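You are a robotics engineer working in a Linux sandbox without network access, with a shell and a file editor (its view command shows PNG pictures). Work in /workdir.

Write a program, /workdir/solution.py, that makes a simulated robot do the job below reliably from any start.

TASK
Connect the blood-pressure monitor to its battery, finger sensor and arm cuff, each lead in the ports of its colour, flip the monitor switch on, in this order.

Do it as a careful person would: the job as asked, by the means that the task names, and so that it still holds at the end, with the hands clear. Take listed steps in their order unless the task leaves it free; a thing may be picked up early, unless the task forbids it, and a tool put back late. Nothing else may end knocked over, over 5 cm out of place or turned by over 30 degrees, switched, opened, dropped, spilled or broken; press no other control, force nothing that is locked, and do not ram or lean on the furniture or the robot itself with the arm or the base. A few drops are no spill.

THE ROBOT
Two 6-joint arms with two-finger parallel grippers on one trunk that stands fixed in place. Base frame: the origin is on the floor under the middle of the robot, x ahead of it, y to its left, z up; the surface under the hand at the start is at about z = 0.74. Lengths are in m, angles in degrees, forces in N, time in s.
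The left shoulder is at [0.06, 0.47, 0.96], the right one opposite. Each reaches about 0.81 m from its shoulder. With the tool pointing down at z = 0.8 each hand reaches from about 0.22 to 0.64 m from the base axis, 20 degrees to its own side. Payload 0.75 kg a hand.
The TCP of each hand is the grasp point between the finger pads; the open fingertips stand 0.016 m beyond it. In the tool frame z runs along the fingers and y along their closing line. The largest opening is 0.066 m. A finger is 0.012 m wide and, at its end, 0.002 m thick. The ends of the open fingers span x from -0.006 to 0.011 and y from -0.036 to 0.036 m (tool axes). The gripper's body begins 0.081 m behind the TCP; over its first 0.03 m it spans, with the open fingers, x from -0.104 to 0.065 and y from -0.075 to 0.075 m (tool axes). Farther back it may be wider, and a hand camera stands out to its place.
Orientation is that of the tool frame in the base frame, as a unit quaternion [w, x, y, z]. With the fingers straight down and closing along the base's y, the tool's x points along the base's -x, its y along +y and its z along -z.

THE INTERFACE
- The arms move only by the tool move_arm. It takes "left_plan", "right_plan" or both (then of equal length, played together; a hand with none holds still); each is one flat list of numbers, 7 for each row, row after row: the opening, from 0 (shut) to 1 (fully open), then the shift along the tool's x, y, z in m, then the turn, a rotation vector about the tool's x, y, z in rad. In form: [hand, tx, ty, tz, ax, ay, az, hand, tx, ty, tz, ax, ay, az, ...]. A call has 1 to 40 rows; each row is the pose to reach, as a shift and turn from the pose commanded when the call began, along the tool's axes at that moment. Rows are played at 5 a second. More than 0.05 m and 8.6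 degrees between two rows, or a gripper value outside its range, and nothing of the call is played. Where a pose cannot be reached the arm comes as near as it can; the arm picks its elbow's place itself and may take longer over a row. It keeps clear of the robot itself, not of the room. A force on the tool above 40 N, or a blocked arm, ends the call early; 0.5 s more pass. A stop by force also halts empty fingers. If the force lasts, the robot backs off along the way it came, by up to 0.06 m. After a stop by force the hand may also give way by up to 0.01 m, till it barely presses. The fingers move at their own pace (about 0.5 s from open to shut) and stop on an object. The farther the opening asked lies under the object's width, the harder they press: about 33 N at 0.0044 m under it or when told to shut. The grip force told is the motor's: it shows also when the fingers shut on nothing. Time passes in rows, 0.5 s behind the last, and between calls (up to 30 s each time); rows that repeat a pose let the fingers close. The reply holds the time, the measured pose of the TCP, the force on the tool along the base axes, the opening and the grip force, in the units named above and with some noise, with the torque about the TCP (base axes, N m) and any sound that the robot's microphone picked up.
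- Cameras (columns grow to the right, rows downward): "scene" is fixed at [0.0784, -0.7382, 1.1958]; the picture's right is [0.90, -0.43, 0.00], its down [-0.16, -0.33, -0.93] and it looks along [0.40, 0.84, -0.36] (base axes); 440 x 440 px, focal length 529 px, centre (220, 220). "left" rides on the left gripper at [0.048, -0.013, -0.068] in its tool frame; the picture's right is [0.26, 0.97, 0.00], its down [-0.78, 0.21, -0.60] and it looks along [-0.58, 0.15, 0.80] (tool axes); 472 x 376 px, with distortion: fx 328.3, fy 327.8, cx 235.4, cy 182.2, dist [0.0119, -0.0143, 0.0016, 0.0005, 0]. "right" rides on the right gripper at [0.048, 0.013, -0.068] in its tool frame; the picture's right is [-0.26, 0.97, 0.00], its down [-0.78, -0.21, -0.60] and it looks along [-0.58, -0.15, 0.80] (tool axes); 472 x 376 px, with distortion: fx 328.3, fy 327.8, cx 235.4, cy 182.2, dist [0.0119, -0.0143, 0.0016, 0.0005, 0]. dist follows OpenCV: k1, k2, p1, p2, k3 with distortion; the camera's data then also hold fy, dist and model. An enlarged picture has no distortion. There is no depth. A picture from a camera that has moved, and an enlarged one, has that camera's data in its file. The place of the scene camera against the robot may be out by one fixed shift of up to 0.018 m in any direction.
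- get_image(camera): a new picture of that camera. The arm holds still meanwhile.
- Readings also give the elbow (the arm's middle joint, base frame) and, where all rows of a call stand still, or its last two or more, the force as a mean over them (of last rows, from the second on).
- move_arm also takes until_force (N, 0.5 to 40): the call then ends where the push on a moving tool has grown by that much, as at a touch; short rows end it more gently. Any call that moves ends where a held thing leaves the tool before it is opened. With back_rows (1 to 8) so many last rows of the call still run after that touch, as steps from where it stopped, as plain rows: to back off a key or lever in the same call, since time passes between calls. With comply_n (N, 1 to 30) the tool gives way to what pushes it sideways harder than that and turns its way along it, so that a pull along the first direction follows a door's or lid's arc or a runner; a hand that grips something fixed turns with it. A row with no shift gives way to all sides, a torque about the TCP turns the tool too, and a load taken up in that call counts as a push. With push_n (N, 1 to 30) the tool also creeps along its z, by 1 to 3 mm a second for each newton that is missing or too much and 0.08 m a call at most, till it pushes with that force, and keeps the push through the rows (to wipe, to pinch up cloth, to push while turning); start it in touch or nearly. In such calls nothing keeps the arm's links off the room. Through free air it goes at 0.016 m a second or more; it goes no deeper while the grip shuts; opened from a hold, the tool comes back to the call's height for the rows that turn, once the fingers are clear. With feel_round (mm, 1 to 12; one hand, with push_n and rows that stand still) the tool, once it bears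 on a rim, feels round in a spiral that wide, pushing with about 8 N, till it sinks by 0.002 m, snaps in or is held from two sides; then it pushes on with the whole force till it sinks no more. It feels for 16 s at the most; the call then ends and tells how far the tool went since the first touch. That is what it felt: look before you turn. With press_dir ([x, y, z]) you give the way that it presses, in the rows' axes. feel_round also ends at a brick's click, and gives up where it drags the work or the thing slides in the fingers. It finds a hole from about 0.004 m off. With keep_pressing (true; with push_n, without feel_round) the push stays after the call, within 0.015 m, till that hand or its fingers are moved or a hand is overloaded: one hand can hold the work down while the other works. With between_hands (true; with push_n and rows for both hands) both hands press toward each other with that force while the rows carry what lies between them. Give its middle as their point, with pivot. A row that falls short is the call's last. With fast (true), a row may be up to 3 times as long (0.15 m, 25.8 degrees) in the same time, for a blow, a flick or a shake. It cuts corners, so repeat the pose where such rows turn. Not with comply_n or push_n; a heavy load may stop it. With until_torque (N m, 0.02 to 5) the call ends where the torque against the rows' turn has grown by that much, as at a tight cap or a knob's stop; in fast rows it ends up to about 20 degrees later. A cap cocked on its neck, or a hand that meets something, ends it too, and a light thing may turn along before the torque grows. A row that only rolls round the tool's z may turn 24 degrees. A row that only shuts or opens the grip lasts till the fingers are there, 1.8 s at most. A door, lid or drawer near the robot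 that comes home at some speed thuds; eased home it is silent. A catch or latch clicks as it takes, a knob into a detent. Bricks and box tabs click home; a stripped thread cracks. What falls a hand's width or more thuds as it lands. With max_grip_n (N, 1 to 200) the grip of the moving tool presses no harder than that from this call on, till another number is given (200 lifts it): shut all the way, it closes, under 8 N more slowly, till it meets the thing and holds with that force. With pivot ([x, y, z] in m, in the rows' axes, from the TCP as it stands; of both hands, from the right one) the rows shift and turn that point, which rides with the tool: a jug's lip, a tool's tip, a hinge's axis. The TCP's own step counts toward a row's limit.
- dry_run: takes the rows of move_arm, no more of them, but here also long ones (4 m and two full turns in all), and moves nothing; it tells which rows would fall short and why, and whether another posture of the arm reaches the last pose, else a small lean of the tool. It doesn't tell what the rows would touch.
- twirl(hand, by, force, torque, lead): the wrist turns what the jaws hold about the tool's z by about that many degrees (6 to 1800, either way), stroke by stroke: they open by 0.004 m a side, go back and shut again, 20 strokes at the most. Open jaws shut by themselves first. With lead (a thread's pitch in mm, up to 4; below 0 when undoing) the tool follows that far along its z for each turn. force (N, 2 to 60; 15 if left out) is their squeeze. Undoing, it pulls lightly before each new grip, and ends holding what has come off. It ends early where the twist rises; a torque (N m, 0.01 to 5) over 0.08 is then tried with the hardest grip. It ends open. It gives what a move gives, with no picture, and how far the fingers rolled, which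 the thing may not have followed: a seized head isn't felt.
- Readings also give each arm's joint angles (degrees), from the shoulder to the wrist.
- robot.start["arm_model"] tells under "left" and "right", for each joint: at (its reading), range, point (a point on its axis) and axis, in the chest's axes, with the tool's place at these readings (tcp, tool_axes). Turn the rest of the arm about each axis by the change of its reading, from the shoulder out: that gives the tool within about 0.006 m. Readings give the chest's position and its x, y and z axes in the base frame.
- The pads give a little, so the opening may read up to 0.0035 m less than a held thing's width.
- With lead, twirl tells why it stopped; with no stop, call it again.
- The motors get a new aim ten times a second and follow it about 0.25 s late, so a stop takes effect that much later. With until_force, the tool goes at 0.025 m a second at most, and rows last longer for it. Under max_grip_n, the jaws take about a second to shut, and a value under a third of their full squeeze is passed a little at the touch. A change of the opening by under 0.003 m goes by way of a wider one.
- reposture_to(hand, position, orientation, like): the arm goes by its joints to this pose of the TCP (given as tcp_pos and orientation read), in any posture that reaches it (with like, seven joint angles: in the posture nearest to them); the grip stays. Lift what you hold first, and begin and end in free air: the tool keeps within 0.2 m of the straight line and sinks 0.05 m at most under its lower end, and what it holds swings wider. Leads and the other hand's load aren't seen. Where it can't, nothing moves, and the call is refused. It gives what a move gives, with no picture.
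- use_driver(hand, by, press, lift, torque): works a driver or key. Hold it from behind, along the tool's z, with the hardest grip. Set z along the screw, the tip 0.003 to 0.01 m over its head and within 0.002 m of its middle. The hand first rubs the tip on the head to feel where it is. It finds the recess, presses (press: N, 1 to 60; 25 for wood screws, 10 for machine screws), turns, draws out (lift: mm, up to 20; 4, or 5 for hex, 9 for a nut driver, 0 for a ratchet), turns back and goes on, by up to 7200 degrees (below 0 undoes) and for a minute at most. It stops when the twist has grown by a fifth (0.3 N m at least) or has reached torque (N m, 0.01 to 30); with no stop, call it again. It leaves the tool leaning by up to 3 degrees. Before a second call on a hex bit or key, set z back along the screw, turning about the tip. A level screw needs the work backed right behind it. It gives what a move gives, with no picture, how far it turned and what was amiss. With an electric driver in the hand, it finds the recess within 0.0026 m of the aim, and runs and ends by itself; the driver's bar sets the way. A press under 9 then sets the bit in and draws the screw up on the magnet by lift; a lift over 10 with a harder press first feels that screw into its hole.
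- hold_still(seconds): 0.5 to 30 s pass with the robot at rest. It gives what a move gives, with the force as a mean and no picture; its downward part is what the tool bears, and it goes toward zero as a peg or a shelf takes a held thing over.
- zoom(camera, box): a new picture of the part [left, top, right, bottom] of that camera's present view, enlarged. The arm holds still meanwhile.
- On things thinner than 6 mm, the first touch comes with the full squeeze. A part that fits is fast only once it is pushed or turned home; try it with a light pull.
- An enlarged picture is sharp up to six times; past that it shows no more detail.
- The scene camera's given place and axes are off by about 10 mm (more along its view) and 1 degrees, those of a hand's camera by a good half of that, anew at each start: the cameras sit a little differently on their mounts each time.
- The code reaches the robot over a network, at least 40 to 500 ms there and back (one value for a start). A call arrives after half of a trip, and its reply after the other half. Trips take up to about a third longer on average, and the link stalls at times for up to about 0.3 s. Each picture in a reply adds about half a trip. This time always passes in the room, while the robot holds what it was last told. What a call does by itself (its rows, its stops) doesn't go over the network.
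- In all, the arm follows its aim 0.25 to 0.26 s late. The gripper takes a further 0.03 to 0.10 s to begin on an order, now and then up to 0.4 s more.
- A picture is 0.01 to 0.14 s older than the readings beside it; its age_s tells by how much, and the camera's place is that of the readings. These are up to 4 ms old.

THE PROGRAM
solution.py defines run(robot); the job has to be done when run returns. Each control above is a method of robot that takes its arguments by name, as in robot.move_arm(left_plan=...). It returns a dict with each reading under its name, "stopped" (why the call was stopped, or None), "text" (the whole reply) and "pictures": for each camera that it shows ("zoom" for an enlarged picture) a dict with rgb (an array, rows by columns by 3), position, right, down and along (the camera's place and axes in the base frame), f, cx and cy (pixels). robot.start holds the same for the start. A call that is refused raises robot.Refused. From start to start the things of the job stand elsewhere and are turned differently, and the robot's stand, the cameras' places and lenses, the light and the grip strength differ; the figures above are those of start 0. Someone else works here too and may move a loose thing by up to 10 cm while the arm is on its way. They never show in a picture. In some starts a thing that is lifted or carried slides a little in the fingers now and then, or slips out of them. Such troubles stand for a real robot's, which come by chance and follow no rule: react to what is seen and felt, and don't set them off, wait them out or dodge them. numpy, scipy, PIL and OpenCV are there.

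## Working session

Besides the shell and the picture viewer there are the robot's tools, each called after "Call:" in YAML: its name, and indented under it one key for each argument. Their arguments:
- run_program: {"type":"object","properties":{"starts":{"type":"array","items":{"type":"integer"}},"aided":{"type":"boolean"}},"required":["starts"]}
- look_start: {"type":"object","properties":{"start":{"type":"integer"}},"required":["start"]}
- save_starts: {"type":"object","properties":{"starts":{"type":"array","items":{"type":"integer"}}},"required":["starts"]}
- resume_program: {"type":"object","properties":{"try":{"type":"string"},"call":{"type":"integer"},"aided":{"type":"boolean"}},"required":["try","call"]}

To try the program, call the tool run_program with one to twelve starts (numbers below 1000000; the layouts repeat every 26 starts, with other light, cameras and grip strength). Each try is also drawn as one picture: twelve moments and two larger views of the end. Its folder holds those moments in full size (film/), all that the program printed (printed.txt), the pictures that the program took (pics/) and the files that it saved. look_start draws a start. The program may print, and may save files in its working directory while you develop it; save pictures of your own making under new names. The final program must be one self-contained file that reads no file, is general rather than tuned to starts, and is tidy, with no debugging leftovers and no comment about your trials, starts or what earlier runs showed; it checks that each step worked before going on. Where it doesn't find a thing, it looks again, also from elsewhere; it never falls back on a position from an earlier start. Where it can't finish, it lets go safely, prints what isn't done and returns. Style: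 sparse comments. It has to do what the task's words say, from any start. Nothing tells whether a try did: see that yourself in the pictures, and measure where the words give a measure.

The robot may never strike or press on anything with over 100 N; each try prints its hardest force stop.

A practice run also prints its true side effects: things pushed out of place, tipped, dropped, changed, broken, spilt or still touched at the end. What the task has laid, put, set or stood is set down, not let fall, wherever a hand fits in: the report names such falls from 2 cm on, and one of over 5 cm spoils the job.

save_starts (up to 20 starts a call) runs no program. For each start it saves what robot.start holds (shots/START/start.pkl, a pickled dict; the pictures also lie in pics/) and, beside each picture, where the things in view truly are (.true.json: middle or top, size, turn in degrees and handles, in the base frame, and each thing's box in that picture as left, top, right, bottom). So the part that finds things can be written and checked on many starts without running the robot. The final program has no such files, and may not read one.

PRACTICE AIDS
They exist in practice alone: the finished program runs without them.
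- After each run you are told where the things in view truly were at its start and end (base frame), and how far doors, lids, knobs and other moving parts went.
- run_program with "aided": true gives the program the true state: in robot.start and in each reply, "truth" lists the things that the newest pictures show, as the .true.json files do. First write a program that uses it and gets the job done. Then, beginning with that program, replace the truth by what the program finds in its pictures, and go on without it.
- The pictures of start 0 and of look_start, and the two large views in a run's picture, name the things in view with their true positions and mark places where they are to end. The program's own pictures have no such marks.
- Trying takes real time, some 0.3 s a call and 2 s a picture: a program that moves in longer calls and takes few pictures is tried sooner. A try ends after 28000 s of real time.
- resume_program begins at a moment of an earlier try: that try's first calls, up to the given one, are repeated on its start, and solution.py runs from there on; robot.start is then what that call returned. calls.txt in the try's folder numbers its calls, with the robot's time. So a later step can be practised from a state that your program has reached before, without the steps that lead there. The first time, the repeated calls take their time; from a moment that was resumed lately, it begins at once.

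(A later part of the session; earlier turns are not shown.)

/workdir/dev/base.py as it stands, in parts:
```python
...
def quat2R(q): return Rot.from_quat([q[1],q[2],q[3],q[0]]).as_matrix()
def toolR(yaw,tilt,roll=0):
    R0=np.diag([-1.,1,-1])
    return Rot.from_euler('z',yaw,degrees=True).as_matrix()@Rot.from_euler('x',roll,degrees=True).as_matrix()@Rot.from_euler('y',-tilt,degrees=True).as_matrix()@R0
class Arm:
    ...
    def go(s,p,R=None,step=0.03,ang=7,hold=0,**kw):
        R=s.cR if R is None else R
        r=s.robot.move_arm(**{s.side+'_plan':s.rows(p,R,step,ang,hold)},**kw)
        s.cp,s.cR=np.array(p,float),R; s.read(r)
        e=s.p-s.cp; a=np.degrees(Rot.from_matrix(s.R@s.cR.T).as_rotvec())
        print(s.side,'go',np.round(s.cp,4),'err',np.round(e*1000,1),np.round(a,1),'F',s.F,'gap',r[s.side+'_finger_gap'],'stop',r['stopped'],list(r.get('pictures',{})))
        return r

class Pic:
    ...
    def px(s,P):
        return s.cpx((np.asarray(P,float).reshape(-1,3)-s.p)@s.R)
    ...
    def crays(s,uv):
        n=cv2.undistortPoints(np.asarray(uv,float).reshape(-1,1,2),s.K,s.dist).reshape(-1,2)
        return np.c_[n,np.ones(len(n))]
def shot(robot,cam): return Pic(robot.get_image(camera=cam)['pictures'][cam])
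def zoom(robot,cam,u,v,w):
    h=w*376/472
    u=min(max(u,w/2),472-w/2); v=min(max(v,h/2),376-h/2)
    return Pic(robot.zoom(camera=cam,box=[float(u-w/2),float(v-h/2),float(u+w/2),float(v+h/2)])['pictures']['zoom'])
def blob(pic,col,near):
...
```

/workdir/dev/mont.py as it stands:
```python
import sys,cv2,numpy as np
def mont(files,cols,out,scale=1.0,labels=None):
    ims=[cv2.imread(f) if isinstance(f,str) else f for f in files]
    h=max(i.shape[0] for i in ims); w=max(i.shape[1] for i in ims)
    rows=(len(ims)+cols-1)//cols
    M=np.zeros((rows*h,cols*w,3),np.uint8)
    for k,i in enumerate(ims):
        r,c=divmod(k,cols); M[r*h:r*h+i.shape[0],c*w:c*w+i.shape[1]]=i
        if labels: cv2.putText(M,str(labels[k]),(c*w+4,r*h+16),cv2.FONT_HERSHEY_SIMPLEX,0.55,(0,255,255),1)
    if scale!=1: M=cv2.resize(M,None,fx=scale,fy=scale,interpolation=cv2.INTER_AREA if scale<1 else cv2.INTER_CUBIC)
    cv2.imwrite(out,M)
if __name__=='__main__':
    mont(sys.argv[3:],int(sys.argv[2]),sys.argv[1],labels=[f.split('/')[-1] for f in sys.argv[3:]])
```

```bash
cd /workdir; head -24 runs/004_start7/printed.txt | cut -c1-150;  cd runs/004_start7/pics; python3 /workdir/dev/mont.py /workdir/dev/m.png 4 $(ls *.png | grep -v ^000 | sed -n '3,4p;9,10p;15,16p;27,28p;33,34p;39,40p')
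```

```text
right go [ 0.3 -0.3  1. ] err [ 0.6  3.4 -1.7] [0.2 0.9 0.1] F [9.3 8.9 3.8] gap 0.0659 stop None []
left go [0.375 0.28  0.865] err [ 1.4 -2.7  6.5] [-1.1 -0.6  0.2] F [ 0.4 -3.7  5.5] gap 0.0662 stop None []
battery pack black pred [223.06672681 102.42510687] seen 236.89069767441862 107.8313953488372
left go [0.455 0.28  0.81 ] err [-1.2 -0.7  5.1] [-0.6  0.1 -0. ] F [-10.5   4.    6.4] gap 0.0662 stop None []
battery pack black pred [217.61025119 152.15440225] seen 232.35662525879917 160.19099378881987
left go [0.475 0.28  0.84 ] err [ -4.    1.4 -11.7] [ 0.6  1.6 -0.1] F [-2.9 -0.9 -9.1] gap 0.0662 stop None []
battery pack black pred [221.74447459 120.00045826] seen 237.61467079098543 127.27087936367654
left go [0.375 0.142 0.855] err [0.6 2.6 4.7] [-0.7 -0.   0.1] F [-4.4 11.5  2. ] gap 0.0662 stop None []
blood-pressure monitor black pred [214.94208701 104.88489157] seen 230.4737384140062 121.15756951596292
left go [0.455 0.142 0.8  ] err [-0.6  0.8  4.3] [-0.3 -0.   0. ] F [-8.9  8.8  5.7] gap 0.0662 stop None []
blood-pressure monitor black pred [214.34972371 153.61024435] seen 232.4231119199272 177.49954504094632
left go [0.475 0.142 0.83 ] err [ -5.4   2.7 -17.1] [ 1.2  1.5 -0.2] F [-1.   0.7 -9.8] gap 0.0662 stop None []
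blood-pressure monitor black pred [215.60572696 131.21083248] seen 234.86413469068128 156.0661707126077
left go [0.375 0.07  0.855] err [  0.    5.9 -13.8] [ 1.8  0.8 -0.1] F [ 0.6  1.6 -8.3] gap 0.0662 stop None []
blood-pressure monitor orange pred [202.40399057 129.97318127] seen 213.70793269230768 142.4435096153846
left go [0.455 0.07  0.8  ] err [-0.5  0.1  3.7] [-0.3  0.1  0.2] F [-8.6 12.   5.1] gap 0.0662 stop None []
blood-pressure monitor orange pred [215.34385959 154.16554995] seen 226.51025775907416 174.88637559179378
left go [0.475 0.07  0.83 ] err [ -4.3   3.9 -17.2] [ 1.3  1.3 -0.2] F [-1.2  3.1 -8.1] gap 0.0662 stop None []
blood-pressure monitor orange pred [213.66127503 129.59468886] seen 225.81094306049823 151.3767793594306
left go [0.3 0.3 1. ] err [ 1.3 -3.7 -3.7] [-0.1 -0.2 -0.1] F [ 8.8 -9.2  1.8] gap 0.0662 stop None []
right go [0.375 0.07  0.855] err [1.1 0.2 2.1] [ 0.3  0.3 -0.2] F [ -7.4 -26.8   2.1] gap 0.0659 stop None []
blood-pressure monitor orange pred [254.9320787  109.55578537] seen 269.2964169381107 112.59500542888165
right go [0.455 0.07  0.8  ] err [-1.8  0.3  2.1] [ 0.  -0.  -0.1] F [-13.8 -26.5   6. ] gap 0.0659 stop None []
blood-pressure monitor orange pred [255.31882653 157.72768074] seen 274.66396432914473 164.59302796919334
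```

View /workdir/dev/m.png

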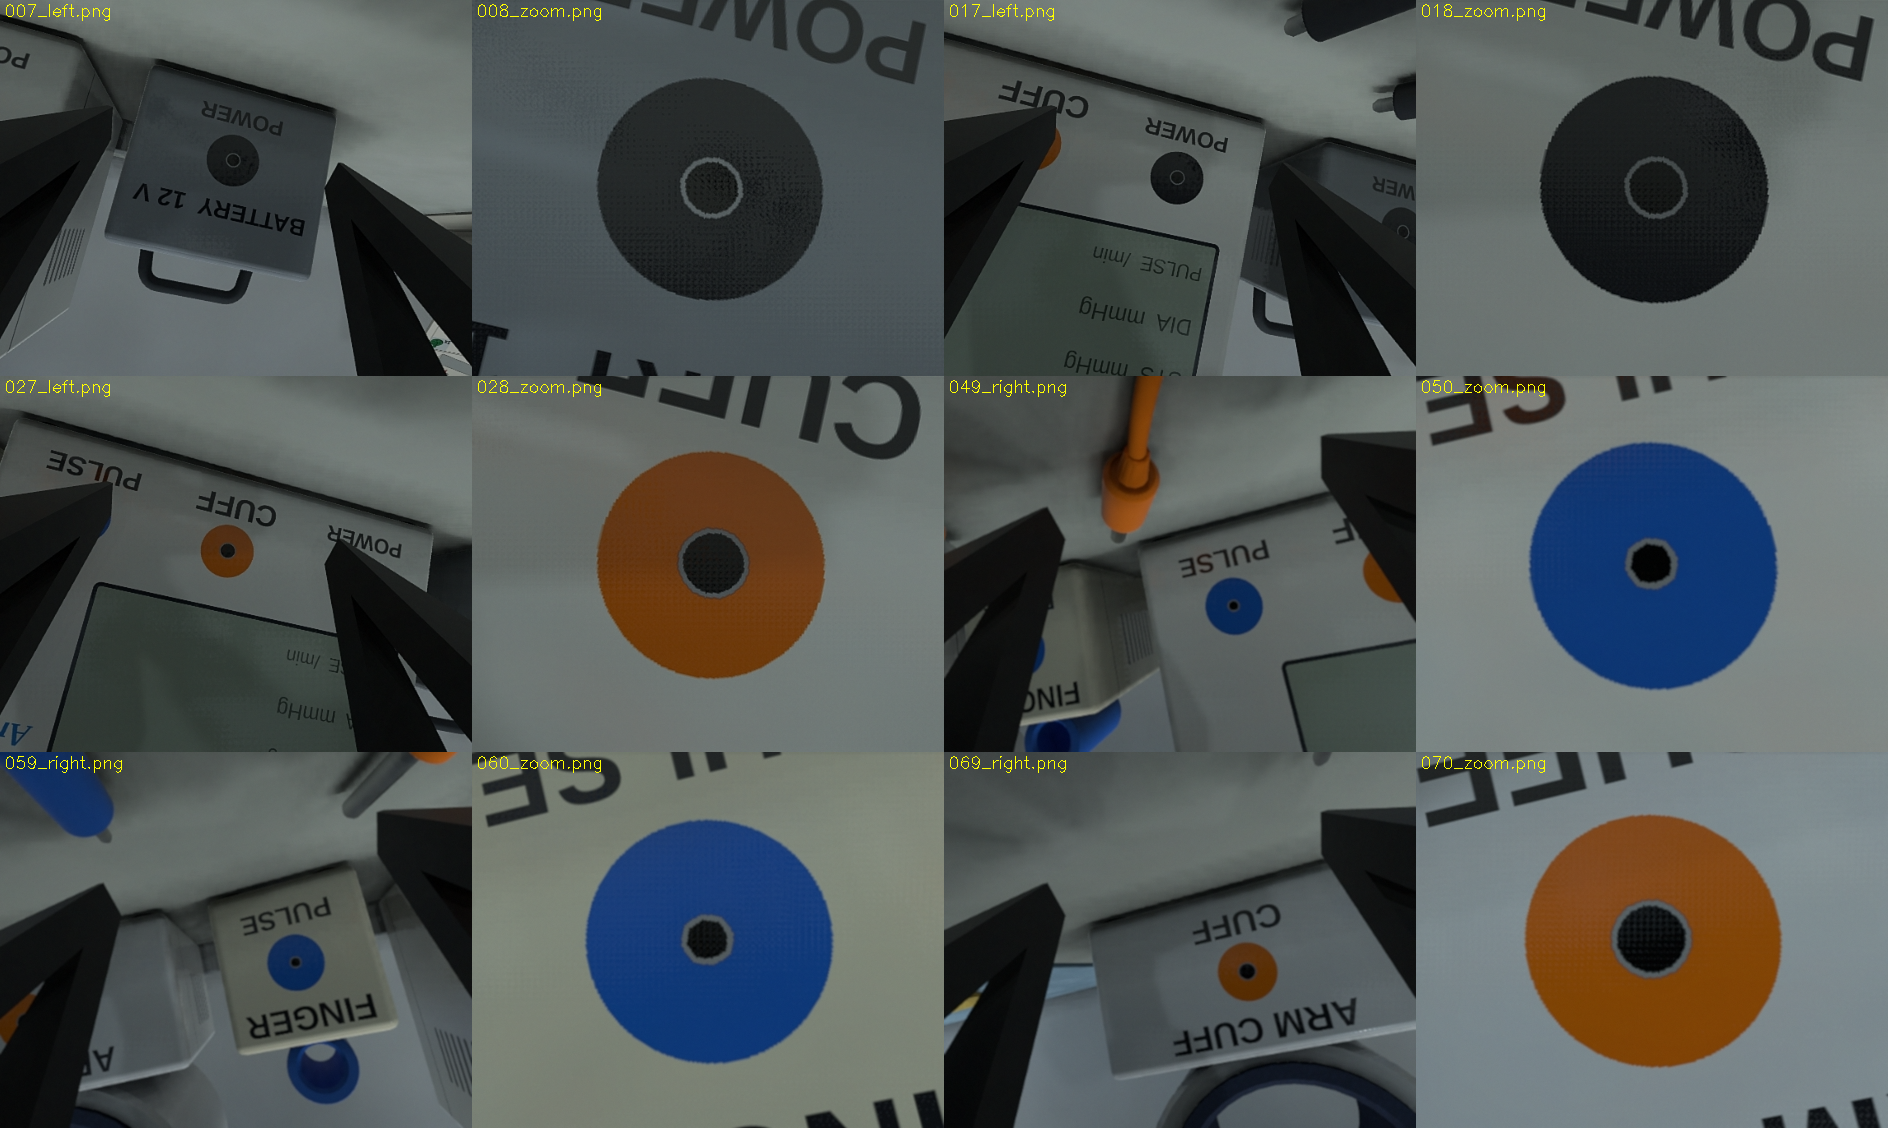

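```bash
cd /workdir; cat > dev/util.py <<'E'
import json,glob,sys,numpy as np,cv2
sys.path.insert(0,'/workdir/dev')
from base import *
from mont import mont
from scipy.ndimage import map_coordinates, gaussian_filter1d
from scipy.optimize import least_squares
np.set_printoptions(precision=4,suppress=True,linewidth=170)
def load(f):
    d=json.load(open(f[:-4]+'.json')); d['rgb']=cv2.imread(f)[...,::-1].copy(); return Pic(d)
def ring_edge(pic,c,r0,n=180,span=0.3):
    im=cv2.GaussianBlur(pic.rgb.astype(np.float32),(0,0),1.0)
    a=np.arange(n)*2*np.pi/n; rs=np.arange(r0*(1-span),r0*(1+span),0.25)
    U=c[0]+np.cos(a)[:,None]*rs; V=c[1]+np.sin(a)[:,None]*rs
    P=np.stack([map_coordinates(im[...,k],[V,U],order=1,mode='nearest') for k in range(3)],-1)
    g=np.linalg.norm(gaussian_filter1d(P,4,axis=1,order=1),axis=-1)
    i=g.argmax(1); r=rs[i]
    return np.c_[c[0]+np.cos(a)*r,c[1]+np.sin(a)*r]
def circle_pose(pic,pts,n0,rad=0.013,asp=1.0):
    d=pic.crays(pts); m=d.mean(0); z=rad/np.linalg.norm(d-m,axis=1).mean()
    def un(x):
        return m*z+x[:3]*1e-3, Rot.from_rotvec(np.cross(n0,[0,0,1])*0+[x[3],x[4],0]).apply(n0)
    def res(x):
        c,n=un(x); P=d*((c@n)/(d@n))[:,None]
        return (np.linalg.norm(P-c,axis=1)-rad)*1e3
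    r=least_squares(res,np.zeros(5),loss='soft_l1',f_scale=0.05)
    return (*un(r.x),np.std(r.fun))
E
cat > dev/a1.py <<'E'
from util import *
fs=sorted(glob.glob('/workdir/runs/004_start7/pics/*zoom.png'))
for k,f in enumerate(fs):
    p=load(f)
    c=np.array([236,188.]); r=[70,113,120][k%3] if k<12 else [72,125,130][k%3]
    for it in range(2):
        e=ring_edge(p,c,r); (cx,cy),(a,b),_=cv2.fitEllipse(e.astype(np.float32)); c=np.array([cx,cy]); r=(a+b)/4
    yaw=-11 if k>=18 else 0
    n0=p.R.T@np.array([np.cos(np.radians(yaw)),np.sin(np.radians(yaw)),0])
    C,n,s=circle_pose(p,e,n0)
    nb=p.R@n
    print(f[-12:-9],'cam',C*1e3,'base',(p.p+p.R@C)*1e3,'yaw %.1f pitch %.1f'%(np.degrees(np.arctan2(nb[1],nb[0]))-yaw,np.degrees(np.arcsin(nb[2]))),'res %.3f'%s,'obl %.0f'%np.degrees(np.arccos(n0@C/np.linalg.norm(C))))
E
cd dev; python3 a1.py
```

```text
004 cam [  1.4509 -53.8071 238.0008] base [520.721  290.2037 797.0211] yaw 1.4 pitch 1.1 res 0.023 obl 22
008 cam [ -1.1188 -10.9152 160.7593] base [527.6015 287.6081 793.8534] yaw 1.9 pitch 2.0 res 0.026 obl 15
011 cam [  1.3537 -24.7928 147.022 ] base [528.6615 287.4221 793.8485] yaw 1.4 pitch 1.2 res 0.025 obl 21
014 cam [ -3.2223 -44.1386 237.3677] base [520.6812 155.1405 794.6991] yaw 1.3 pitch 0.7 res 0.024 obl 20
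018 cam [ -1.0876  -2.3375 159.2418] base [528.1572 152.6541 791.2116] yaw 2.3 pitch 1.5 res 0.026 obl 13
021 cam [  0.097  -11.8387 146.2418] base [528.793  152.1459 791.4681] yaw 1.7 pitch 0.9 res 0.026 obl 17
024 cam [-15.1253 -28.6723 236.2156] base [522.4385  79.4593 791.4864] yaw 1.1 pitch -0.6 res 0.566 obl 16
028 cam [ -3.8827  -3.6534 159.7005] base [528.9273  77.2819 790.2037] yaw 1.2 pitch -0.5 res 0.712 obl 13
031 cam [ -3.8154 -13.9271 145.4919] base [529.8006  76.9447 790.2476] yaw 1.1 pitch -0.6 res 0.568 obl 17
036 cam [ 22.3264 -45.9515 215.9634] base [503.0903  80.6343 796.6822] yaw 1.6 pitch 1.6 res 0.897 obl 20
040 cam [ 16.2186  -7.6053 137.1806] base [507.2749  79.5334 790.654 ] yaw 1.3 pitch 1.7 res 0.772 obl 11
043 cam [ 16.0302  -7.7156 137.0592] base [507.3173  79.5267 790.6734] yaw 1.4 pitch 1.8 res 0.771 obl 11
046 cam [ 39.7835  -1.7998 223.8932] base [499.9457   8.5908 792.0531] yaw 1.8 pitch 1.8 res 0.029 obl 8
050 cam [ 24.7113  21.7697 150.4841] base [504.8825   7.1866 788.0266] yaw 0.4 pitch 0.8 res 0.031 obl 2
053 cam [ 22.8782  12.142  135.2199] base [506.3789   6.0877 788.9147] yaw -1.7 pitch -8.5 res 0.030 obl 3
056 cam [ 38.977  -14.4613 226.6322] base [ 499.8078 -111.5405  791.7938] yaw 2.0 pitch 1.2 res 0.022 obl 11
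060 cam [ 27.4999  12.8824 151.008 ] base [ 504.6203 -112.7377  787.3071] yaw 1.2 pitch 1.5 res 0.022 obl 2
063 cam [ 27.5282   3.2877 136.2953] base [ 506.0871 -113.9694  788.2439] yaw 2.0 pitch 1.5 res 0.023 obl 7
066 cam [ 38.1587 -14.9393 224.4336] base [ 482.1918 -245.3556  791.3049] yaw 2.2 pitch 1.1 res 0.513 obl 11
070 cam [ 30.0328  16.624  146.2991] base [ 486.5317 -247.8459  786.1995] yaw 2.2 pitch -3.8 res 0.493 obl 2
073 cam [ 28.5371   1.1099 133.2861] base [ 487.7611 -249.2693  787.651 ] yaw 2.3 pitch 1.0 res 0.590 obl 8
```

```bash
cd /workdir; cat >> dev/base.py <<'E'

class Kin:
    def __init__(s,start,side):
        m=start['arm_model'][side]; k=[0,1,3,4,5,6]; s.k=k
        C=np.array(start['chest axes'],float).T; o=np.array(start['chest position'])
        s.at=np.radians(np.array(m['at'])[k]); s.lim=np.radians(np.array(m['range'])[k])
        s.pt=np.array(m['point'])[k]@C.T+o; ax=np.array(m['axis'])[k]@C.T; s.ax=ax/np.linalg.norm(ax,axis=1)[:,None]
        s.p0=C@m['tcp']+o; u,_,v=np.linalg.svd(C@np.array(m['tool_axes']).T); s.R0=u@v
    def fk(s,q):
        R=np.eye(3); t=np.zeros(3); A=[];P=[]
        for a,p,d in zip(s.ax,s.pt,q-s.at):
            A.append(R@a); P.append(R@p+t)
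            r=cv2.Rodrigues(a*d)[0]; t=t+R@(p-r@p); R=R@r
        p=R@s.p0+t; A=np.array(A)
        return p,R@s.R0,np.vstack([np.cross(A,p-np.array(P)).T,A.T])
    def ik(s,p,R,q):
        q=np.array(q,float)
        for i in range(40):
            a,B,J=s.fk(q); e=np.r_[p-a,0.2*cv2.Rodrigues(R@B.T)[0].ravel()]
            if np.linalg.norm(e)<1e-6: break
            J[3:]*=0.2
            d=np.linalg.solve(J.T@J+1e-5*np.eye(6),J.T@e); q=np.clip(q+d*min(1,0.3/np.abs(d).max()),s.lim[:,0],s.lim[:,1])
        return q,np.linalg.norm(e)
E
cat dev/base.py > solution.py; cat >> solution.py <<'E'
def run(robot):
    L,Rr=Arm(robot,'left'),Arm(robot,'right')
    log=[]
    Rr.go([0.3,-0.3,1.0],toolR(0,10))
    p=np.array([0.46,0.142,0.83]); R=toolR(0,45)
    L.go(p+[-0.03,0,0.03],R); L.go(p,R,hold=2)
    pic=shot(robot,'left'); uv=blob(pic,'black',pic.px([0.535,0.142,0.79])[0])
    def rec():
        nonlocal uv
        z=zoom(robot,'left',uv[0],uv[1],130)
        log.append(dict(cp=L.cp.copy(),cR=L.cR.copy(),r={k:v for k,v in L.last.items() if k!='pictures'},z=z.__dict__))
    rec()
    for ax,seq in ((2,[8,16,20,24,26,28,20,10,6,3,0,-2]),(1,[3,6,9,12,9,6,3,0,-3,0]),(0,[3,6,9,3,0,-3,-6,0])):
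        for d in seq:
            q=p.copy(); q[ax]+=d*1e-3
            L.go(q,R); rec()
    pickle.dump((log,{k:v for k,v in robot.start.items() if k!='pictures'}),open('log.pkl','wb'))
E
```

```text
(no output)
```

Call:
run_program:
  starts: [8]

```text
start 8: the program ran to its end; ended at 43 s after 65 calls; force stops 0; side effects: none; picture: runs/005_start8/film.png
truly, at the start (base frame, m): orange lead middle [0.28, -0.005, 0.744]; orange plug middle [0.391, 0.085, 0.747], turned -61.0 degrees; orange plug middle [0.419, 0.032, 0.747], turned -66.0 degrees; black lead middle [0.312, 0.238, 0.743]; black plug middle [0.439, 0.277, 0.747], turned -86.0 degrees; black plug middle [0.443, 0.217, 0.747], turned -86.0 degrees; blue lead middle [0.314, -0.135, 0.743]; blue plug middle [0.448, -0.138, 0.746], turned -104.0 degrees; blue plug middle [0.434, -0.196, 0.746], turned -104.0 degrees; monitor switch middle [0.57, -0.014, 0.915], turned to -10.0 degrees (shut -10.0, open 10.0); arm cuff middle [0.575, -0.278, 0.854], turned -85.0 degrees; blood-pressure monitor middle [0.6, 0.07, 0.843], turned -90.0 degrees; finger sensor middle [0.6, -0.125, 0.798], turned -90.0 degrees
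truly, at the end (base frame, m): orange lead middle [0.28, -0.005, 0.744]; orange plug middle [0.391, 0.085, 0.747], turned -61.0 degrees; orange plug middle [0.419, 0.032, 0.747], turned -66.0 degrees; black lead middle [0.312, 0.238, 0.743]; black plug middle [0.439, 0.277, 0.747], turned -86.0 degrees; black plug middle [0.443, 0.217, 0.747], turned -86.0 degrees; blue lead middle [0.314, -0.135, 0.743]; blue plug middle [0.448, -0.138, 0.746], turned -104.0 degrees; blue plug middle [0.434, -0.196, 0.746], turned -104.0 degrees; monitor switch middle [0.57, -0.014, 0.915], turned to -10.0 degrees (shut -10.0, open 10.0); blood-pressure monitor middle [0.6, 0.07, 0.843], turned -90.0 degrees; battery pack middle [0.584, 0.294, 0.808], turned -75.0 degrees; finger sensor middle [0.6, -0.125, 0.798], turned -90.0 degrees; arm cuff middle [0.575, -0.278, 0.854], turned -85.0 degrees; float dome middle [0.425, 0.46, 0.757], turned 90.0 degrees; water float middle [0.425, 0.53, 0.752], turned -90.0 degrees
truly, parts that move: monitor switch turns from -10 (shut) to 10 (open) degrees: -10 at the start, -10 to -10 on the way, -10 at the end
e []
left go [0.46  0.142 0.84 ] err [ 0.5 -2.4  8.5] [-1.  -0.4  0.2] F [ 0.7 -2.5  4.3] gap 0.0661 stop None []
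left go [0.46  0.142 0.836] err [ 0.2 -2.3  6.7] [-0.6 -0.3  0.1] F [-2.   0.4  5.7] gap 0.0661 stop None []
left go [0.46  0.142 0.833] err [ 0.1 -2.3  6.3] [-0.7 -0.2  0.1] F [-3.7  3.4  4.6] gap 0.0661 stop None []
left go [0.46  0.142 0.83 ] err [ 0.3 -2.5  6.7] [-0.7 -0.2  0.1] F [-2.6  2.4  4.6] gap 0.0661 stop None []
left go [0.46  0.142 0.828] err [ 0.7 -2.6  7.3] [-0.7 -0.3 -0.1] F [-2.5  2.   5.8] gap 0.0661 stop None []
left go [0.46  0.145 0.83 ] err [ 1.3 -2.8  3.6] [-0.5 -0.   0. ] F [ 5.1 -7.9  1.1] gap 0.0661 stop None []
left go [0.46  0.148 0.83 ] err [ 1.6 -2.6  1.3] [-0.4 -0.   0.1] F [ 4.7 -7.4  1.3] gap 0.0661 stop None []
left go [0.46  0.151 0.83 ] err [ 0.9 -2.7 -1. ] [-0.3  0.1  0. ] F [ 5.7 -8.7 -0.8] gap 0.0661 stop None []
left go [0.46  0.154 0.83 ] err [ 0.7 -2.4 -3.3] [0.1 0.3 0. ] F [ 6.4 -9.7 -2.6] gap 0.0661 stop None []
left go [0.46  0.151 0.83 ] err [ 0.6  0.7 -3.3] [0.1 0.3 0. ] F [ 0.5 -0.7 -1.3] gap 0.0661 stop None []
left go [0.46  0.148 0.83 ] err [-1.6  1.9 -3.5] [0.  0.5 0. ] F [-4.5  8.9 -0.5] gap 0.0661 stop None []
left go [0.46  0.145 0.83 ] err [-0.7  1.1 -0.7] [-0.4  0.3  0.1] F [-6.4  9.6  1.9] gap 0.0661 stop None []
left go [0.46  0.142 0.83 ] err [0.  0.6 2.3] [-0.6  0.1 -0. ] F [-8.9 12.5  3.5] gap 0.0661 stop None []
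left go [0.46  0.139 0.83 ] err [1.1 0.8 3.1] [-0.6  0.1 -0. ] F [-8.7 12.9  3.1] gap 0.0661 stop None []
left go [0.46  0.142 0.83 ] err [ 1.3 -2.5  3.2] [-0.6 -0.  -0. ] F [-4.4  5.7  2.7] gap 0.0661 stop None []
left go [0.463 0.142 0.83 ] err [-1.  -1.8  3.3] [-0.5 -0.   0. ] F [-6.4  7.7  3.1] gap 0.0661 stop None []
left go [0.466 0.142 0.83 ] err [-1.7 -0.9  4. ] [-0.5 -0.1 -0.1] F [-10.1  10.9   5.7] gap 0.0661 stop None []
left go [0.469 0.142 0.83 ] err [-2.5 -0.6  3.2] [-0.4 -0.   0.1] F [-9.1  9.8  4.3] gap 0.0661 stop None []
left go [0.463 0.142 0.83 ] err [ 2.9 -1.5  2.9] [-0.7 -0.   0.2] F [ 4.2 -5.7  2.7] gap 0.0661 stop None []
left go [0.46  0.142 0.83 ] err [ 1.6 -2.   0.3] [-0.6  0.1 -0. ] F [ 4.9 -5.9 -0.2] gap 0.0661 stop None []
left go [0.457 0.142 0.83 ] err [ 1.7 -2.7 -0.8] [-0.6  0.2 -0.1] F [ 6.3 -5.6 -2.1] gap 0.0661 stop None []
left go [0.454 0.142 0.83 ] err [ 1.3 -2.4 -2.5] [-0.4  0.3  0.1] F [ 7.3 -6.7 -1.7] gap 0.0661 stop None []
left go [0.46  0.142 0.83 ] err [-3.3 -0.3 -3. ] [ 0.1  0.4 -0.1] F [-4.2  5.6 -1.1] gap 0.0661 stop None []
```

```bash
cd /workdir; ls runs/005_start8; cat > dev/a2.py <<'E'
from util import *
log,st=pickle.load(open('/workdir/runs/005_start8/log.pkl','rb'))
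K=Kin(st,'left')
for k,e in enumerate(log):
    r=e['r']; q=np.radians(np.array(r['left_joint angles'])[K.k]); p=np.array(r['left_tcp_pos']); R=quat2R(r['left_orientation'])
    qr,_=K.ik(p,R,q); qc,_=K.ik(e['cp'],e['cR'],q)
    z=Pic.__new__(Pic); z.__dict__=e['z']
    g=z.rgb.max(2); m=(cv2.GaussianBlur(g,(0,0),2)<0.6*np.median(g)).astype(np.uint8); dt=cv2.distanceTransform(cv2.morphologyEx(m,cv2.MORPH_CLOSE,np.ones((15,15))),cv2.DIST_L2,5)
    v,u=np.unravel_index(dt[100:280,130:340].argmax(),(180,210)); c=np.array([u+130,v+100.]); rr=dt[v+100,u+130]
    for it in range(2):
        ed=ring_edge(z,c,rr,span=0.2); (cx,cy),(a,b),_=cv2.fitEllipse(ed.astype(np.float32)); c=np.array([cx,cy]); rr=(a+b)/4
    C,n,s=circle_pose(z,ed,z.R.T@[1,0,0],0.014); nb=z.R@n
    np.set_printoptions(precision=2)
    print(np.round((e['cp']-[0.46,0.142,0.83])*1e3),'read',(p-[0.46,0.142,0.83])*1e3,'dq',np.degrees(qr-qc),'ring',(z.p+z.R@C)*1e3,'%.1f %.1f'%(np.degrees(np.arctan2(nb[1],nb[0])),np.degrees(np.arcsin(nb[2]))))
print(np.degrees(qr-q),K.fk(q)[0]-p)
E
cd dev; python3 a2.py
```

```text
calls.txt
film
film.png
log.pkl
pics
printed.txt
solution.py
[0. 0. 0.] read [-3.5  0.   2.3] dq [ 0.34 -0.65  0.68 -0.04  0.07  0.48] ring [561.45 143.5  793.75] 0.4 3.3
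[0. 0. 8.] read [-3.9 -0.3  2.1] dq [ 0.26  0.39  0.44 -0.07 -0.37  0.49] ring [561.3  143.76 793.37] 0.4 3.3
[ 0.  0. 16.] read [-4.6  0.8  1.5] dq [ 0.27  1.5   0.17  0.2  -0.22  0.22] ring [560.89 143.98 792.66] 0.4 3.2
[ 0.  0. 20.] read [-4.2  1.4  3.6] dq [ 0.14  1.71  0.14  0.32 -0.36 -0.02] ring [560.78 144.18 792.29] 0.4 3.1
[ 0.  0. 24.] read [-4.1  1.   8.9] dq [ 0.19  1.58  0.1   0.37 -0.24 -0.11] ring [560.63 144.92 792.12] 0.4 2.9
[ 0.  0. 26.] read [-3.8  1.1 12.1] dq [ 0.16  1.42  0.16  0.29 -0.25  0.03] ring [560.73 145.19 792.14] 0.4 2.9
[ 0.  0. 28.] read [-3.6  0.6 14.1] dq [ 0.15  1.44  0.12  0.27 -0.35  0.06] ring [560.88 145.24 792.29] 0.4 2.8
[ 0.  0. 20.] read [-1.9  0.2 16. ] dq [ 0.09  0.35  0.01  0.63 -0.02 -0.33] ring [561.17 145.25 792.7 ] 0.5 2.9
[ 0.  0. 10.] read [ 0.5 -2.4 18.5] dq [ 0.11 -0.94 -0.14  0.46  0.09 -0.06] ring [574.24 147.15 789.99] 16.1 3.2
[0. 0. 6.] read [ 0.2 -2.3 12.7] dq [ 0.16 -0.69 -0.26  0.67  0.24 -0.46] ring [561.67 144.74 793.74] 0.5 3.1
[0. 0. 3.] read [ 0.1 -2.3  9.3] dq [ 0.11 -0.7  -0.2   0.71  0.05 -0.45] ring [561.45 144.1  793.7 ] 0.5 3.2
[0. 0. 0.] read [ 0.3 -2.5  6.7] dq [ 0.11 -0.72 -0.26  0.82  0.07 -0.6 ] ring [561.34 143.83 793.83] 0.5 3.2
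[ 0.  0. -2.] read [ 0.7 -2.6  5.3] dq [ 0.06 -0.8  -0.19  0.57 -0.07 -0.5 ] ring [561.48 143.72 793.82] 0.4 3.3
[0. 3. 0.] read [1.3 0.2 3.6] dq [ 0.01 -0.2  -0.56  0.78 -0.06 -0.66] ring [561.5  143.64 793.75] 0.4 3.3
[0. 6. 0.] read [1.6 3.4 1.3] dq [-0.01  0.14 -0.62  0.46 -0.07 -0.3 ] ring [561.3  143.63 793.64] 0.4 3.4
[0. 9. 0.] read [ 0.9  6.3 -1. ] dq [ 0.07  0.41 -0.6   0.3  -0.09 -0.11] ring [561.63 143.4  793.56] 0.4 3.5
[ 0. 12.  0.] read [ 0.7  9.6 -3.3] dq [ 0.08  0.74 -0.78  0.71  0.05 -0.59] ring [561.42 143.51 793.03] 0.2 3.5
[0. 9. 0.] read [ 0.6  9.7 -3.3] dq [-0.18  0.42 -0.15  0.16 -0.22 -0.16] ring [561.43 143.49 793.07] 0.2 3.5
[0. 6. 0.] read [-1.6  7.9 -3.5] dq [-0.12  0.09  0.46 -0.01 -0.41  0.23] ring [561.24 143.45 793.17] 0.2 3.5
[0. 3. 0.] read [-0.7  4.1 -0.7] dq [-0.18 -0.2   0.37  0.11 -0.5   0.22] ring [561.29 143.52 793.33] 0.3 3.4
[0. 0. 0.] read [0.  0.6 2.3] dq [-0.2  -0.54  0.39 -0.01 -0.53  0.21] ring [561.44 143.69 793.55] 0.4 3.4
[ 0. -3.  0.] read [ 1.1 -2.2  3.1] dq [-0.34 -0.57  0.25  0.18 -0.56 -0.13] ring [561.37 143.77 793.89] 0.4 3.3
[0. 0. 0.] read [ 1.3 -2.5  3.2] dq [-0.05 -0.21 -0.42  0.52 -0.24 -0.38] ring [561.31 143.74 793.89] 0.4 3.3
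[3. 0. 0.] read [ 2.  -1.8  3.3] dq [ 0.17 -0.45  0.02  0.4  -0.06 -0.06] ring [561.08 143.9  793.54] 0.4 3.3
[6. 0. 0.] read [ 4.3 -0.9  4. ] dq [ 0.18 -0.7   0.39  0.05 -0.1   0.2 ] ring [561.27 143.73 793.33] 0.5 3.2
[9. 0. 0.] read [ 6.5 -0.6  3.2] dq [ 0.25 -0.65  0.44  0.2   0.03  0.25] ring [561.13 143.81 792.98] 0.5 3.2
[3. 0. 0.] read [ 5.9 -1.5  2.9] dq [-0.28 -0.11 -0.54  0.52 -0.3  -0.33] ring [561.33 143.84 793.36] 0.4 3.3
[0. 0. 0.] read [ 1.6 -2.   0.3] dq [-0.15  0.13 -0.39  0.15 -0.46  0.05] ring [561.47 143.73 793.57] 0.5 3.4
[-3.  0.  0.] read [-1.3 -2.7 -0.8] dq [-0.16  0.32 -0.57  0.35 -0.56 -0.21] ring [561.36 143.44 793.8 ] 0.5 3.4
[-6.  0.  0.] read [-4.7 -2.4 -2.5] dq [-0.1   0.56 -0.65  0.48 -0.37 -0.16] ring [561.26 143.28 793.79] 0.4 3.5
[0. 0. 0.] read [-3.3 -0.3 -3. ] dq [ 0.28  0.13  0.26  0.34 -0.03 -0.01] ring [561.15 143.04 793.46] 0.5 3.5
[ 0.01  0.06 -0.05  0.09  0.05 -0.14] [-0. -0.  0.]
```

```bash
cd /workdir; cat > dev/a3.py <<'E'
from util import *
log,st=pickle.load(open('/workdir/runs/005_start8/log.pkl','rb'))
K=Kin(st,'left'); D=[];T=[]
for k,e in enumerate(log):
    r=e['r']; q=np.radians(np.array(r['left_joint angles'])[K.k]); p=np.array(r['left_tcp_pos']); R=quat2R(r['left_orientation'])
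    qr,_=K.ik(p,R,q); qc,_=K.ik(e['cp'],e['cR'],q); J=K.fk(qr)[2]
    D.append(qr-qc); T.append(J.T@np.r_[r['left_wrist_force'],r['left_torque']])
D=np.array(D);T=np.array(T)
for j in range(6):
    a=np.polyfit(D[:,j],T[:,j],1); print(j,a,'res deg',np.degrees(np.std(T[:,j]-np.polyval(a,D[:,j]))/a[0]),'range',T[:,j].min(),T[:,j].max())
print(np.degrees(qr))
E
cd dev; python3 a3.py; python3 -c "
from mont import *
ims=[]
for i in (0,1,8,19):
  for c in ('left','right'):
    im=cv2.imread(f'../shots/{i}/pics/000_{c}.png'); im=(255*(im/255.)**0.5).astype(np.uint8); ims.append(im[40:260])
mont(ims,2,'m.png',1.5)
"
```

```text
0 [13.6884 -0.1889] res deg 3.9851325811915683 range -1.9841184050578218 1.491006081054815
1 [125.975  -0.058] res deg 0.4836469016392127 range -2.5639950171304355 4.543665443833379
2 [363.3713   1.089 ] res deg 0.16961978831633961 range -3.537380258729245 4.384526784309079
3 [-73.3688   0.6179] res deg -0.33765844273352574 range -0.6784865601851205 0.9112258357510972
4 [49.7234  0.4155] res deg 1.2764423521674482 range -1.4003239421590237 2.202894031642564
5 [-9.093 -0.007] res deg -0.331589897254131 range -0.10034486259216904 0.11227546286261073
[ 52.0059  31.5604 104.2457 -71.2134  35.7507 109.4644]
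```

View /workdir/dev/m.png

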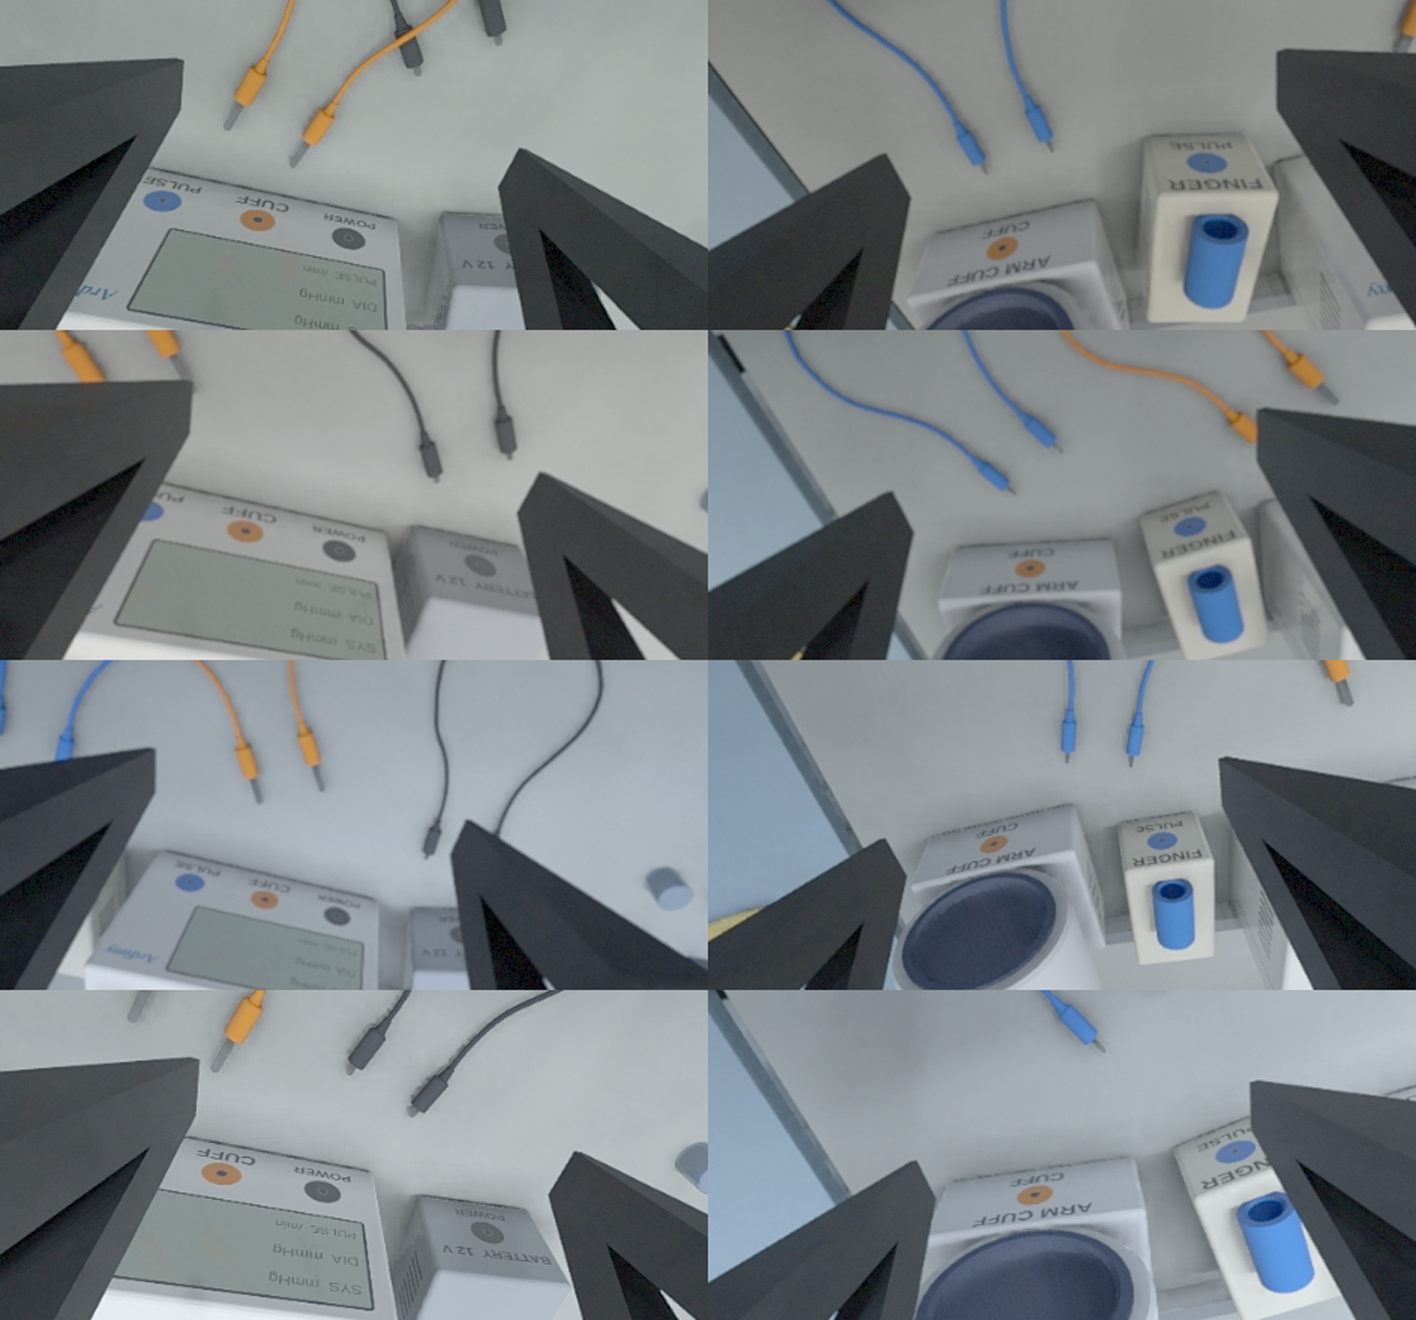

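```bash
cd /workdir; cat > dev/lib_motion.py <<'E'
import numpy as np
import cv2
from scipy.ndimage import gaussian_filter1d, map_coordinates
from scipy.optimize import least_squares

TABLE = 0.74
UP = np.array([0.0, 0.0, 1.0])
MAX_GAP = 0.066


def unit(v):
    v = np.asarray(v, float)
    return v / np.linalg.norm(v, axis=-1, keepdims=True)


def rot(v):
    return cv2.Rodrigues(np.asarray(v, float))[0]


def rotvec(R):
    return cv2.Rodrigues(np.asarray(R, float))[0].ravel()


def orthonormal(M):
    u, _, v = np.linalg.svd(np.asarray(M, float))
    return u @ v


def heading(yaw):
    return np.array([np.cos(yaw), np.sin(yaw), 0.0])


def yaw_of(v):
    return float(np.arctan2(v[1], v[0]))


def wrap(a):
    return (a + np.pi) % (2 * np.pi) - np.pi


def attitude(yaw, tilt):
    """Tool axes with the fingers leaning from straight down toward the heading."""
    return rot(UP * yaw) @ rot([0, -tilt, 0]) @ np.diag([-1.0, 1.0, -1.0])


class Failed(Exception):
    pass


class Kinematics:
    USED = [0, 1, 3, 4, 5, 6]

    def __init__(self, start, side):
        m = start["arm_model"][side]
        C, o = np.array(start["chest axes"], float).T, np.array(start["chest position"])
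        self.at = np.radians(m["at"])[self.USED]
        self.limits = np.radians(m["range"])[self.USED]
        self.points = np.array(m["point"])[self.USED] @ C.T + o
        self.axes = unit(np.array(m["axis"])[self.USED] @ C.T)
        self.p0, self.R0 = C @ m["tcp"] + o, orthonormal(C @ np.array(m["tool_axes"]).T)

    def forward(self, q):
        R, t, axes, points = np.eye(3), np.zeros(3), [], []
        for a, p, d in zip(self.axes, self.points, q - self.at):
            axes.append(R @ a)
            points.append(R @ p + t)
            r = rot(a * d)
            t, R = t + R @ (p - r @ p), R @ r
        p, axes = R @ self.p0 + t, np.array(axes)
        return p, R @ self.R0, np.vstack([np.cross(axes, p - np.array(points)).T, axes.T])

    def inverse(self, p, R, q):
        q = np.array(q, float)
        for _ in range(30):
            a, B, J = self.forward(q)
            e = np.r_[p - a, 0.2 * rotvec(R @ B.T)]
            if np.linalg.norm(e) < 1e-5:
                break
            J[3:] *= 0.2
            d = np.linalg.solve(J.T @ J + 1e-5 * np.eye(6), J.T @ e)
            q = np.clip(q + d * min(1, 0.3 / np.abs(d).max()), *self.limits.T)
        return q, np.linalg.norm(e)


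class Arm:
    """One arm, driven so that each joint's friction dead band is taken up in advance."""
    BAND = np.radians([0.2, 1.05, 0.5, 0.35, 0.3, 0.45])

    def __init__(self, robot, side):
        self.robot, self.side = robot, side
        self.kin = Kinematics(robot.start, side)
        self.opening = 1.0
        self.read(robot.start)
        self.qc = self.q.copy()
        self.lead_up, self.lead_down = self.BAND.copy(), -self.BAND

    def read(self, reply):
        s = self.side
        w, *v = unit(reply[s + "_orientation"])
        self.p = np.array(reply[s + "_tcp_pos"], float)
        self.R = rot(2 * np.arctan2(np.linalg.norm(v), w) * unit(v))
        self.q = self.kin.inverse(self.p, self.R, np.radians(reply[s + "_joint angles"])[Kinematics.USED])[0]
        self.force = np.array(reply[s + "_wrist_force"], float)
        self.gap = reply[s + "_finger_gap"]
        self.reply = reply

    def lead(self, way):
        return (self.lead_up + self.lead_down) / 2 + (self.lead_up - self.lead_down) / 2 * way

    def play(self, commands, **options):
        p0, R0, _ = self.kin.forward(self.qc)
        rows, last = [], self.qc
        for qc in commands:
            (a, A, _), (b, B, _) = self.kin.forward(last), self.kin.forward(qc)
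            n = int(max(np.linalg.norm(b - a) / 0.045, np.linalg.norm(rotvec(A.T @ B)) / 0.14)) + 1
            for k in range(1, n + 1):
                p, R, _ = self.kin.forward(last + (qc - last) * k / n)
                rows.append([self.opening, *(R0.T @ (p - p0)), *rotvec(R0.T @ R)])
            last = qc
        reply = self.robot.move_arm(**{self.side + "_plan": np.ravel(rows).tolist()}, **options)
        self.read(reply)
        self.qc = last
        if reply["stopped"] or options.get("push_n") or np.abs(self.qc - self.q - self.lead(0)).max() > 0.06:
            self.qc = self.q + self.lead(0)
        return reply

    def line(self, p, R, step, q=None):
        q = self.q if q is None else q
        p0, R0, _ = self.kin.forward(q)
        turn = rotvec(R0.T @ R)
        n = int(max(np.linalg.norm(p - p0) / step, np.linalg.norm(turn) / min(4 * step, 0.11))) + 1
        path = []
        for k in range(1, n + 1):
            q, miss = self.kin.inverse(p0 + (p - p0) * k / n, R0 @ rot(turn * k / n), q)
            if miss > 1e-3:
                return None
            path.append(q)
        return path

    def follow(self, path, learn=False, **options):
        for i in range(0, len(path), 24):
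            before, part = self.q, path[i:i + 24]
            steps = np.diff([before] + part, axis=0)
            ways = np.clip(steps / np.radians(0.03), -1, 1)
            reply = self.play([q + self.lead(w) for q, w in zip(part, ways)], **options)
            if reply["stopped"]:
                return reply
        if learn:
            lag = self.qc - self.q
            self.lead_up += 0.7 * (ways[-1] >= 1) * (lag - self.lead_up)
            self.lead_down += 0.7 * (ways[-1] <= -1) * (lag - self.lead_down)
        return reply

    def move(self, p, R=None, step=0.03, **options):
        path = self.line(np.asarray(p, float), self.R if R is None else R, step)
        if path is None:
            raise Failed("pose out of reach")
        return self.follow(path, learn=step <= 0.01, **options)

    def settle(self, p, tol=0.0006, tries=6):
        """Fine positioning with the three big joints alone."""
        for _ in range(tries):
            if np.linalg.norm(p - self.p) < tol:
                break
            J = self.kin.forward(self.q)[2][:3, :3]
            dq = np.linalg.solve(J, p - self.p)
            dq[np.abs(dq) * np.linalg.norm(J, axis=0) < tol / 2] = 0
            self.follow([self.q + np.r_[dq, 0, 0, 0]], learn=True)
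        return np.linalg.norm(p - self.p)

    def grip(self, gap, **options):
        self.opening = float(np.clip(gap / MAX_GAP, 0, 1))
        return self.play([self.qc] * 3, **options)


class View:
    def __init__(self, d):
        self.rgb = np.asarray(d["rgb"])
        self.p = np.array(d["position"], float)
        self.R = orthonormal(np.array([d["right"], d["down"], d["along"]]).T)
        self.K = np.array([[d["f"], 0, d["cx"]], [0, d.get("fy", d["f"]), d["cy"]], [0, 0, 1.0]])
        self.dist = np.array(d.get("dist", np.zeros(5)), float)
        self.f = d["f"]

    def pixels(self, P):
        C = (np.asarray(P, float).reshape(-1, 3) - self.p) @ self.R
        return cv2.projectPoints(C, np.zeros(3), np.zeros(3), self.K, self.dist)[0].reshape(-1, 2)

    def rays(self, uv):
        n = cv2.undistortPoints(np.asarray(uv, float).reshape(-1, 1, 2), self.K, self.dist).reshape(-1, 2)
        return np.c_[n, np.ones(len(n))] @ self.R.T

    def on_level(self, uv, z):
        d = self.rays(uv)
        return self.p + d * ((z - self.p[2]) / np.minimum(d[:, 2], -1e-3))[:, None]
E
cat > dev/t1.py <<'E'
import pickle
def run(robot):
    np.set_printoptions(precision=2,suppress=True)
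    D=np.radians
    L,Rr=Arm(robot,'left'),Arm(robot,'right')
    log=[]
    for A,s in ((L,1),(Rr,-1)):
        A.move([0.26,0.2*s,0.92],attitude(0,D(-5)))
        for g in (0.066,0.045,0.03,0.016):
            A.grip(g)
            r=robot.get_image(camera=A.side)
            log.append((A.side,A.gap,A.p,A.R,r['pictures'][A.side]))
            r=robot.zoom(camera=A.side,box=[90,20,390,260])
            log.append((A.side,A.gap,A.p,A.R,r['pictures']['zoom']))
        A.grip(0.066)
    pickle.dump(log,open('log.pkl','wb'))
    rng=np.random.default_rng(0)
    for A,y in ((L,0.142),(Rr,-0.125)):
        p0=np.array([0.45,y,0.82]); R=attitude(0,D(45))
        A.move(p0,R); print(A.side,'coarse',(A.p-p0)*1e3)
        for k in range(8):
            p=p0+rng.uniform(-1,1,3)*(0.02 if k<4 else 0.003)
            A.move(p,R,step=0.006); o=str((A.p-p)*1e3)+str(np.degrees(rotvec(A.R@R.T)))
            for i in range(5):
                e=A.settle(p,tol=0.0005,tries=1); o+=' %.1f'%(e*1e3)
            print(o)
        print(np.degrees(A.lead_up),np.degrees(A.lead_down))
        for k in range(8):
            p=p+[0.005,0,0]; A.move(p,R,step=0.003); print('fw',(A.p-p)*1e3,np.degrees(rotvec(A.R@R.T)))
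        A.move([0.3,y*2,0.95],attitude(0,0.2))
E
cat dev/lib_motion.py dev/t1.py > solution.py
```

```text
(no output)
```

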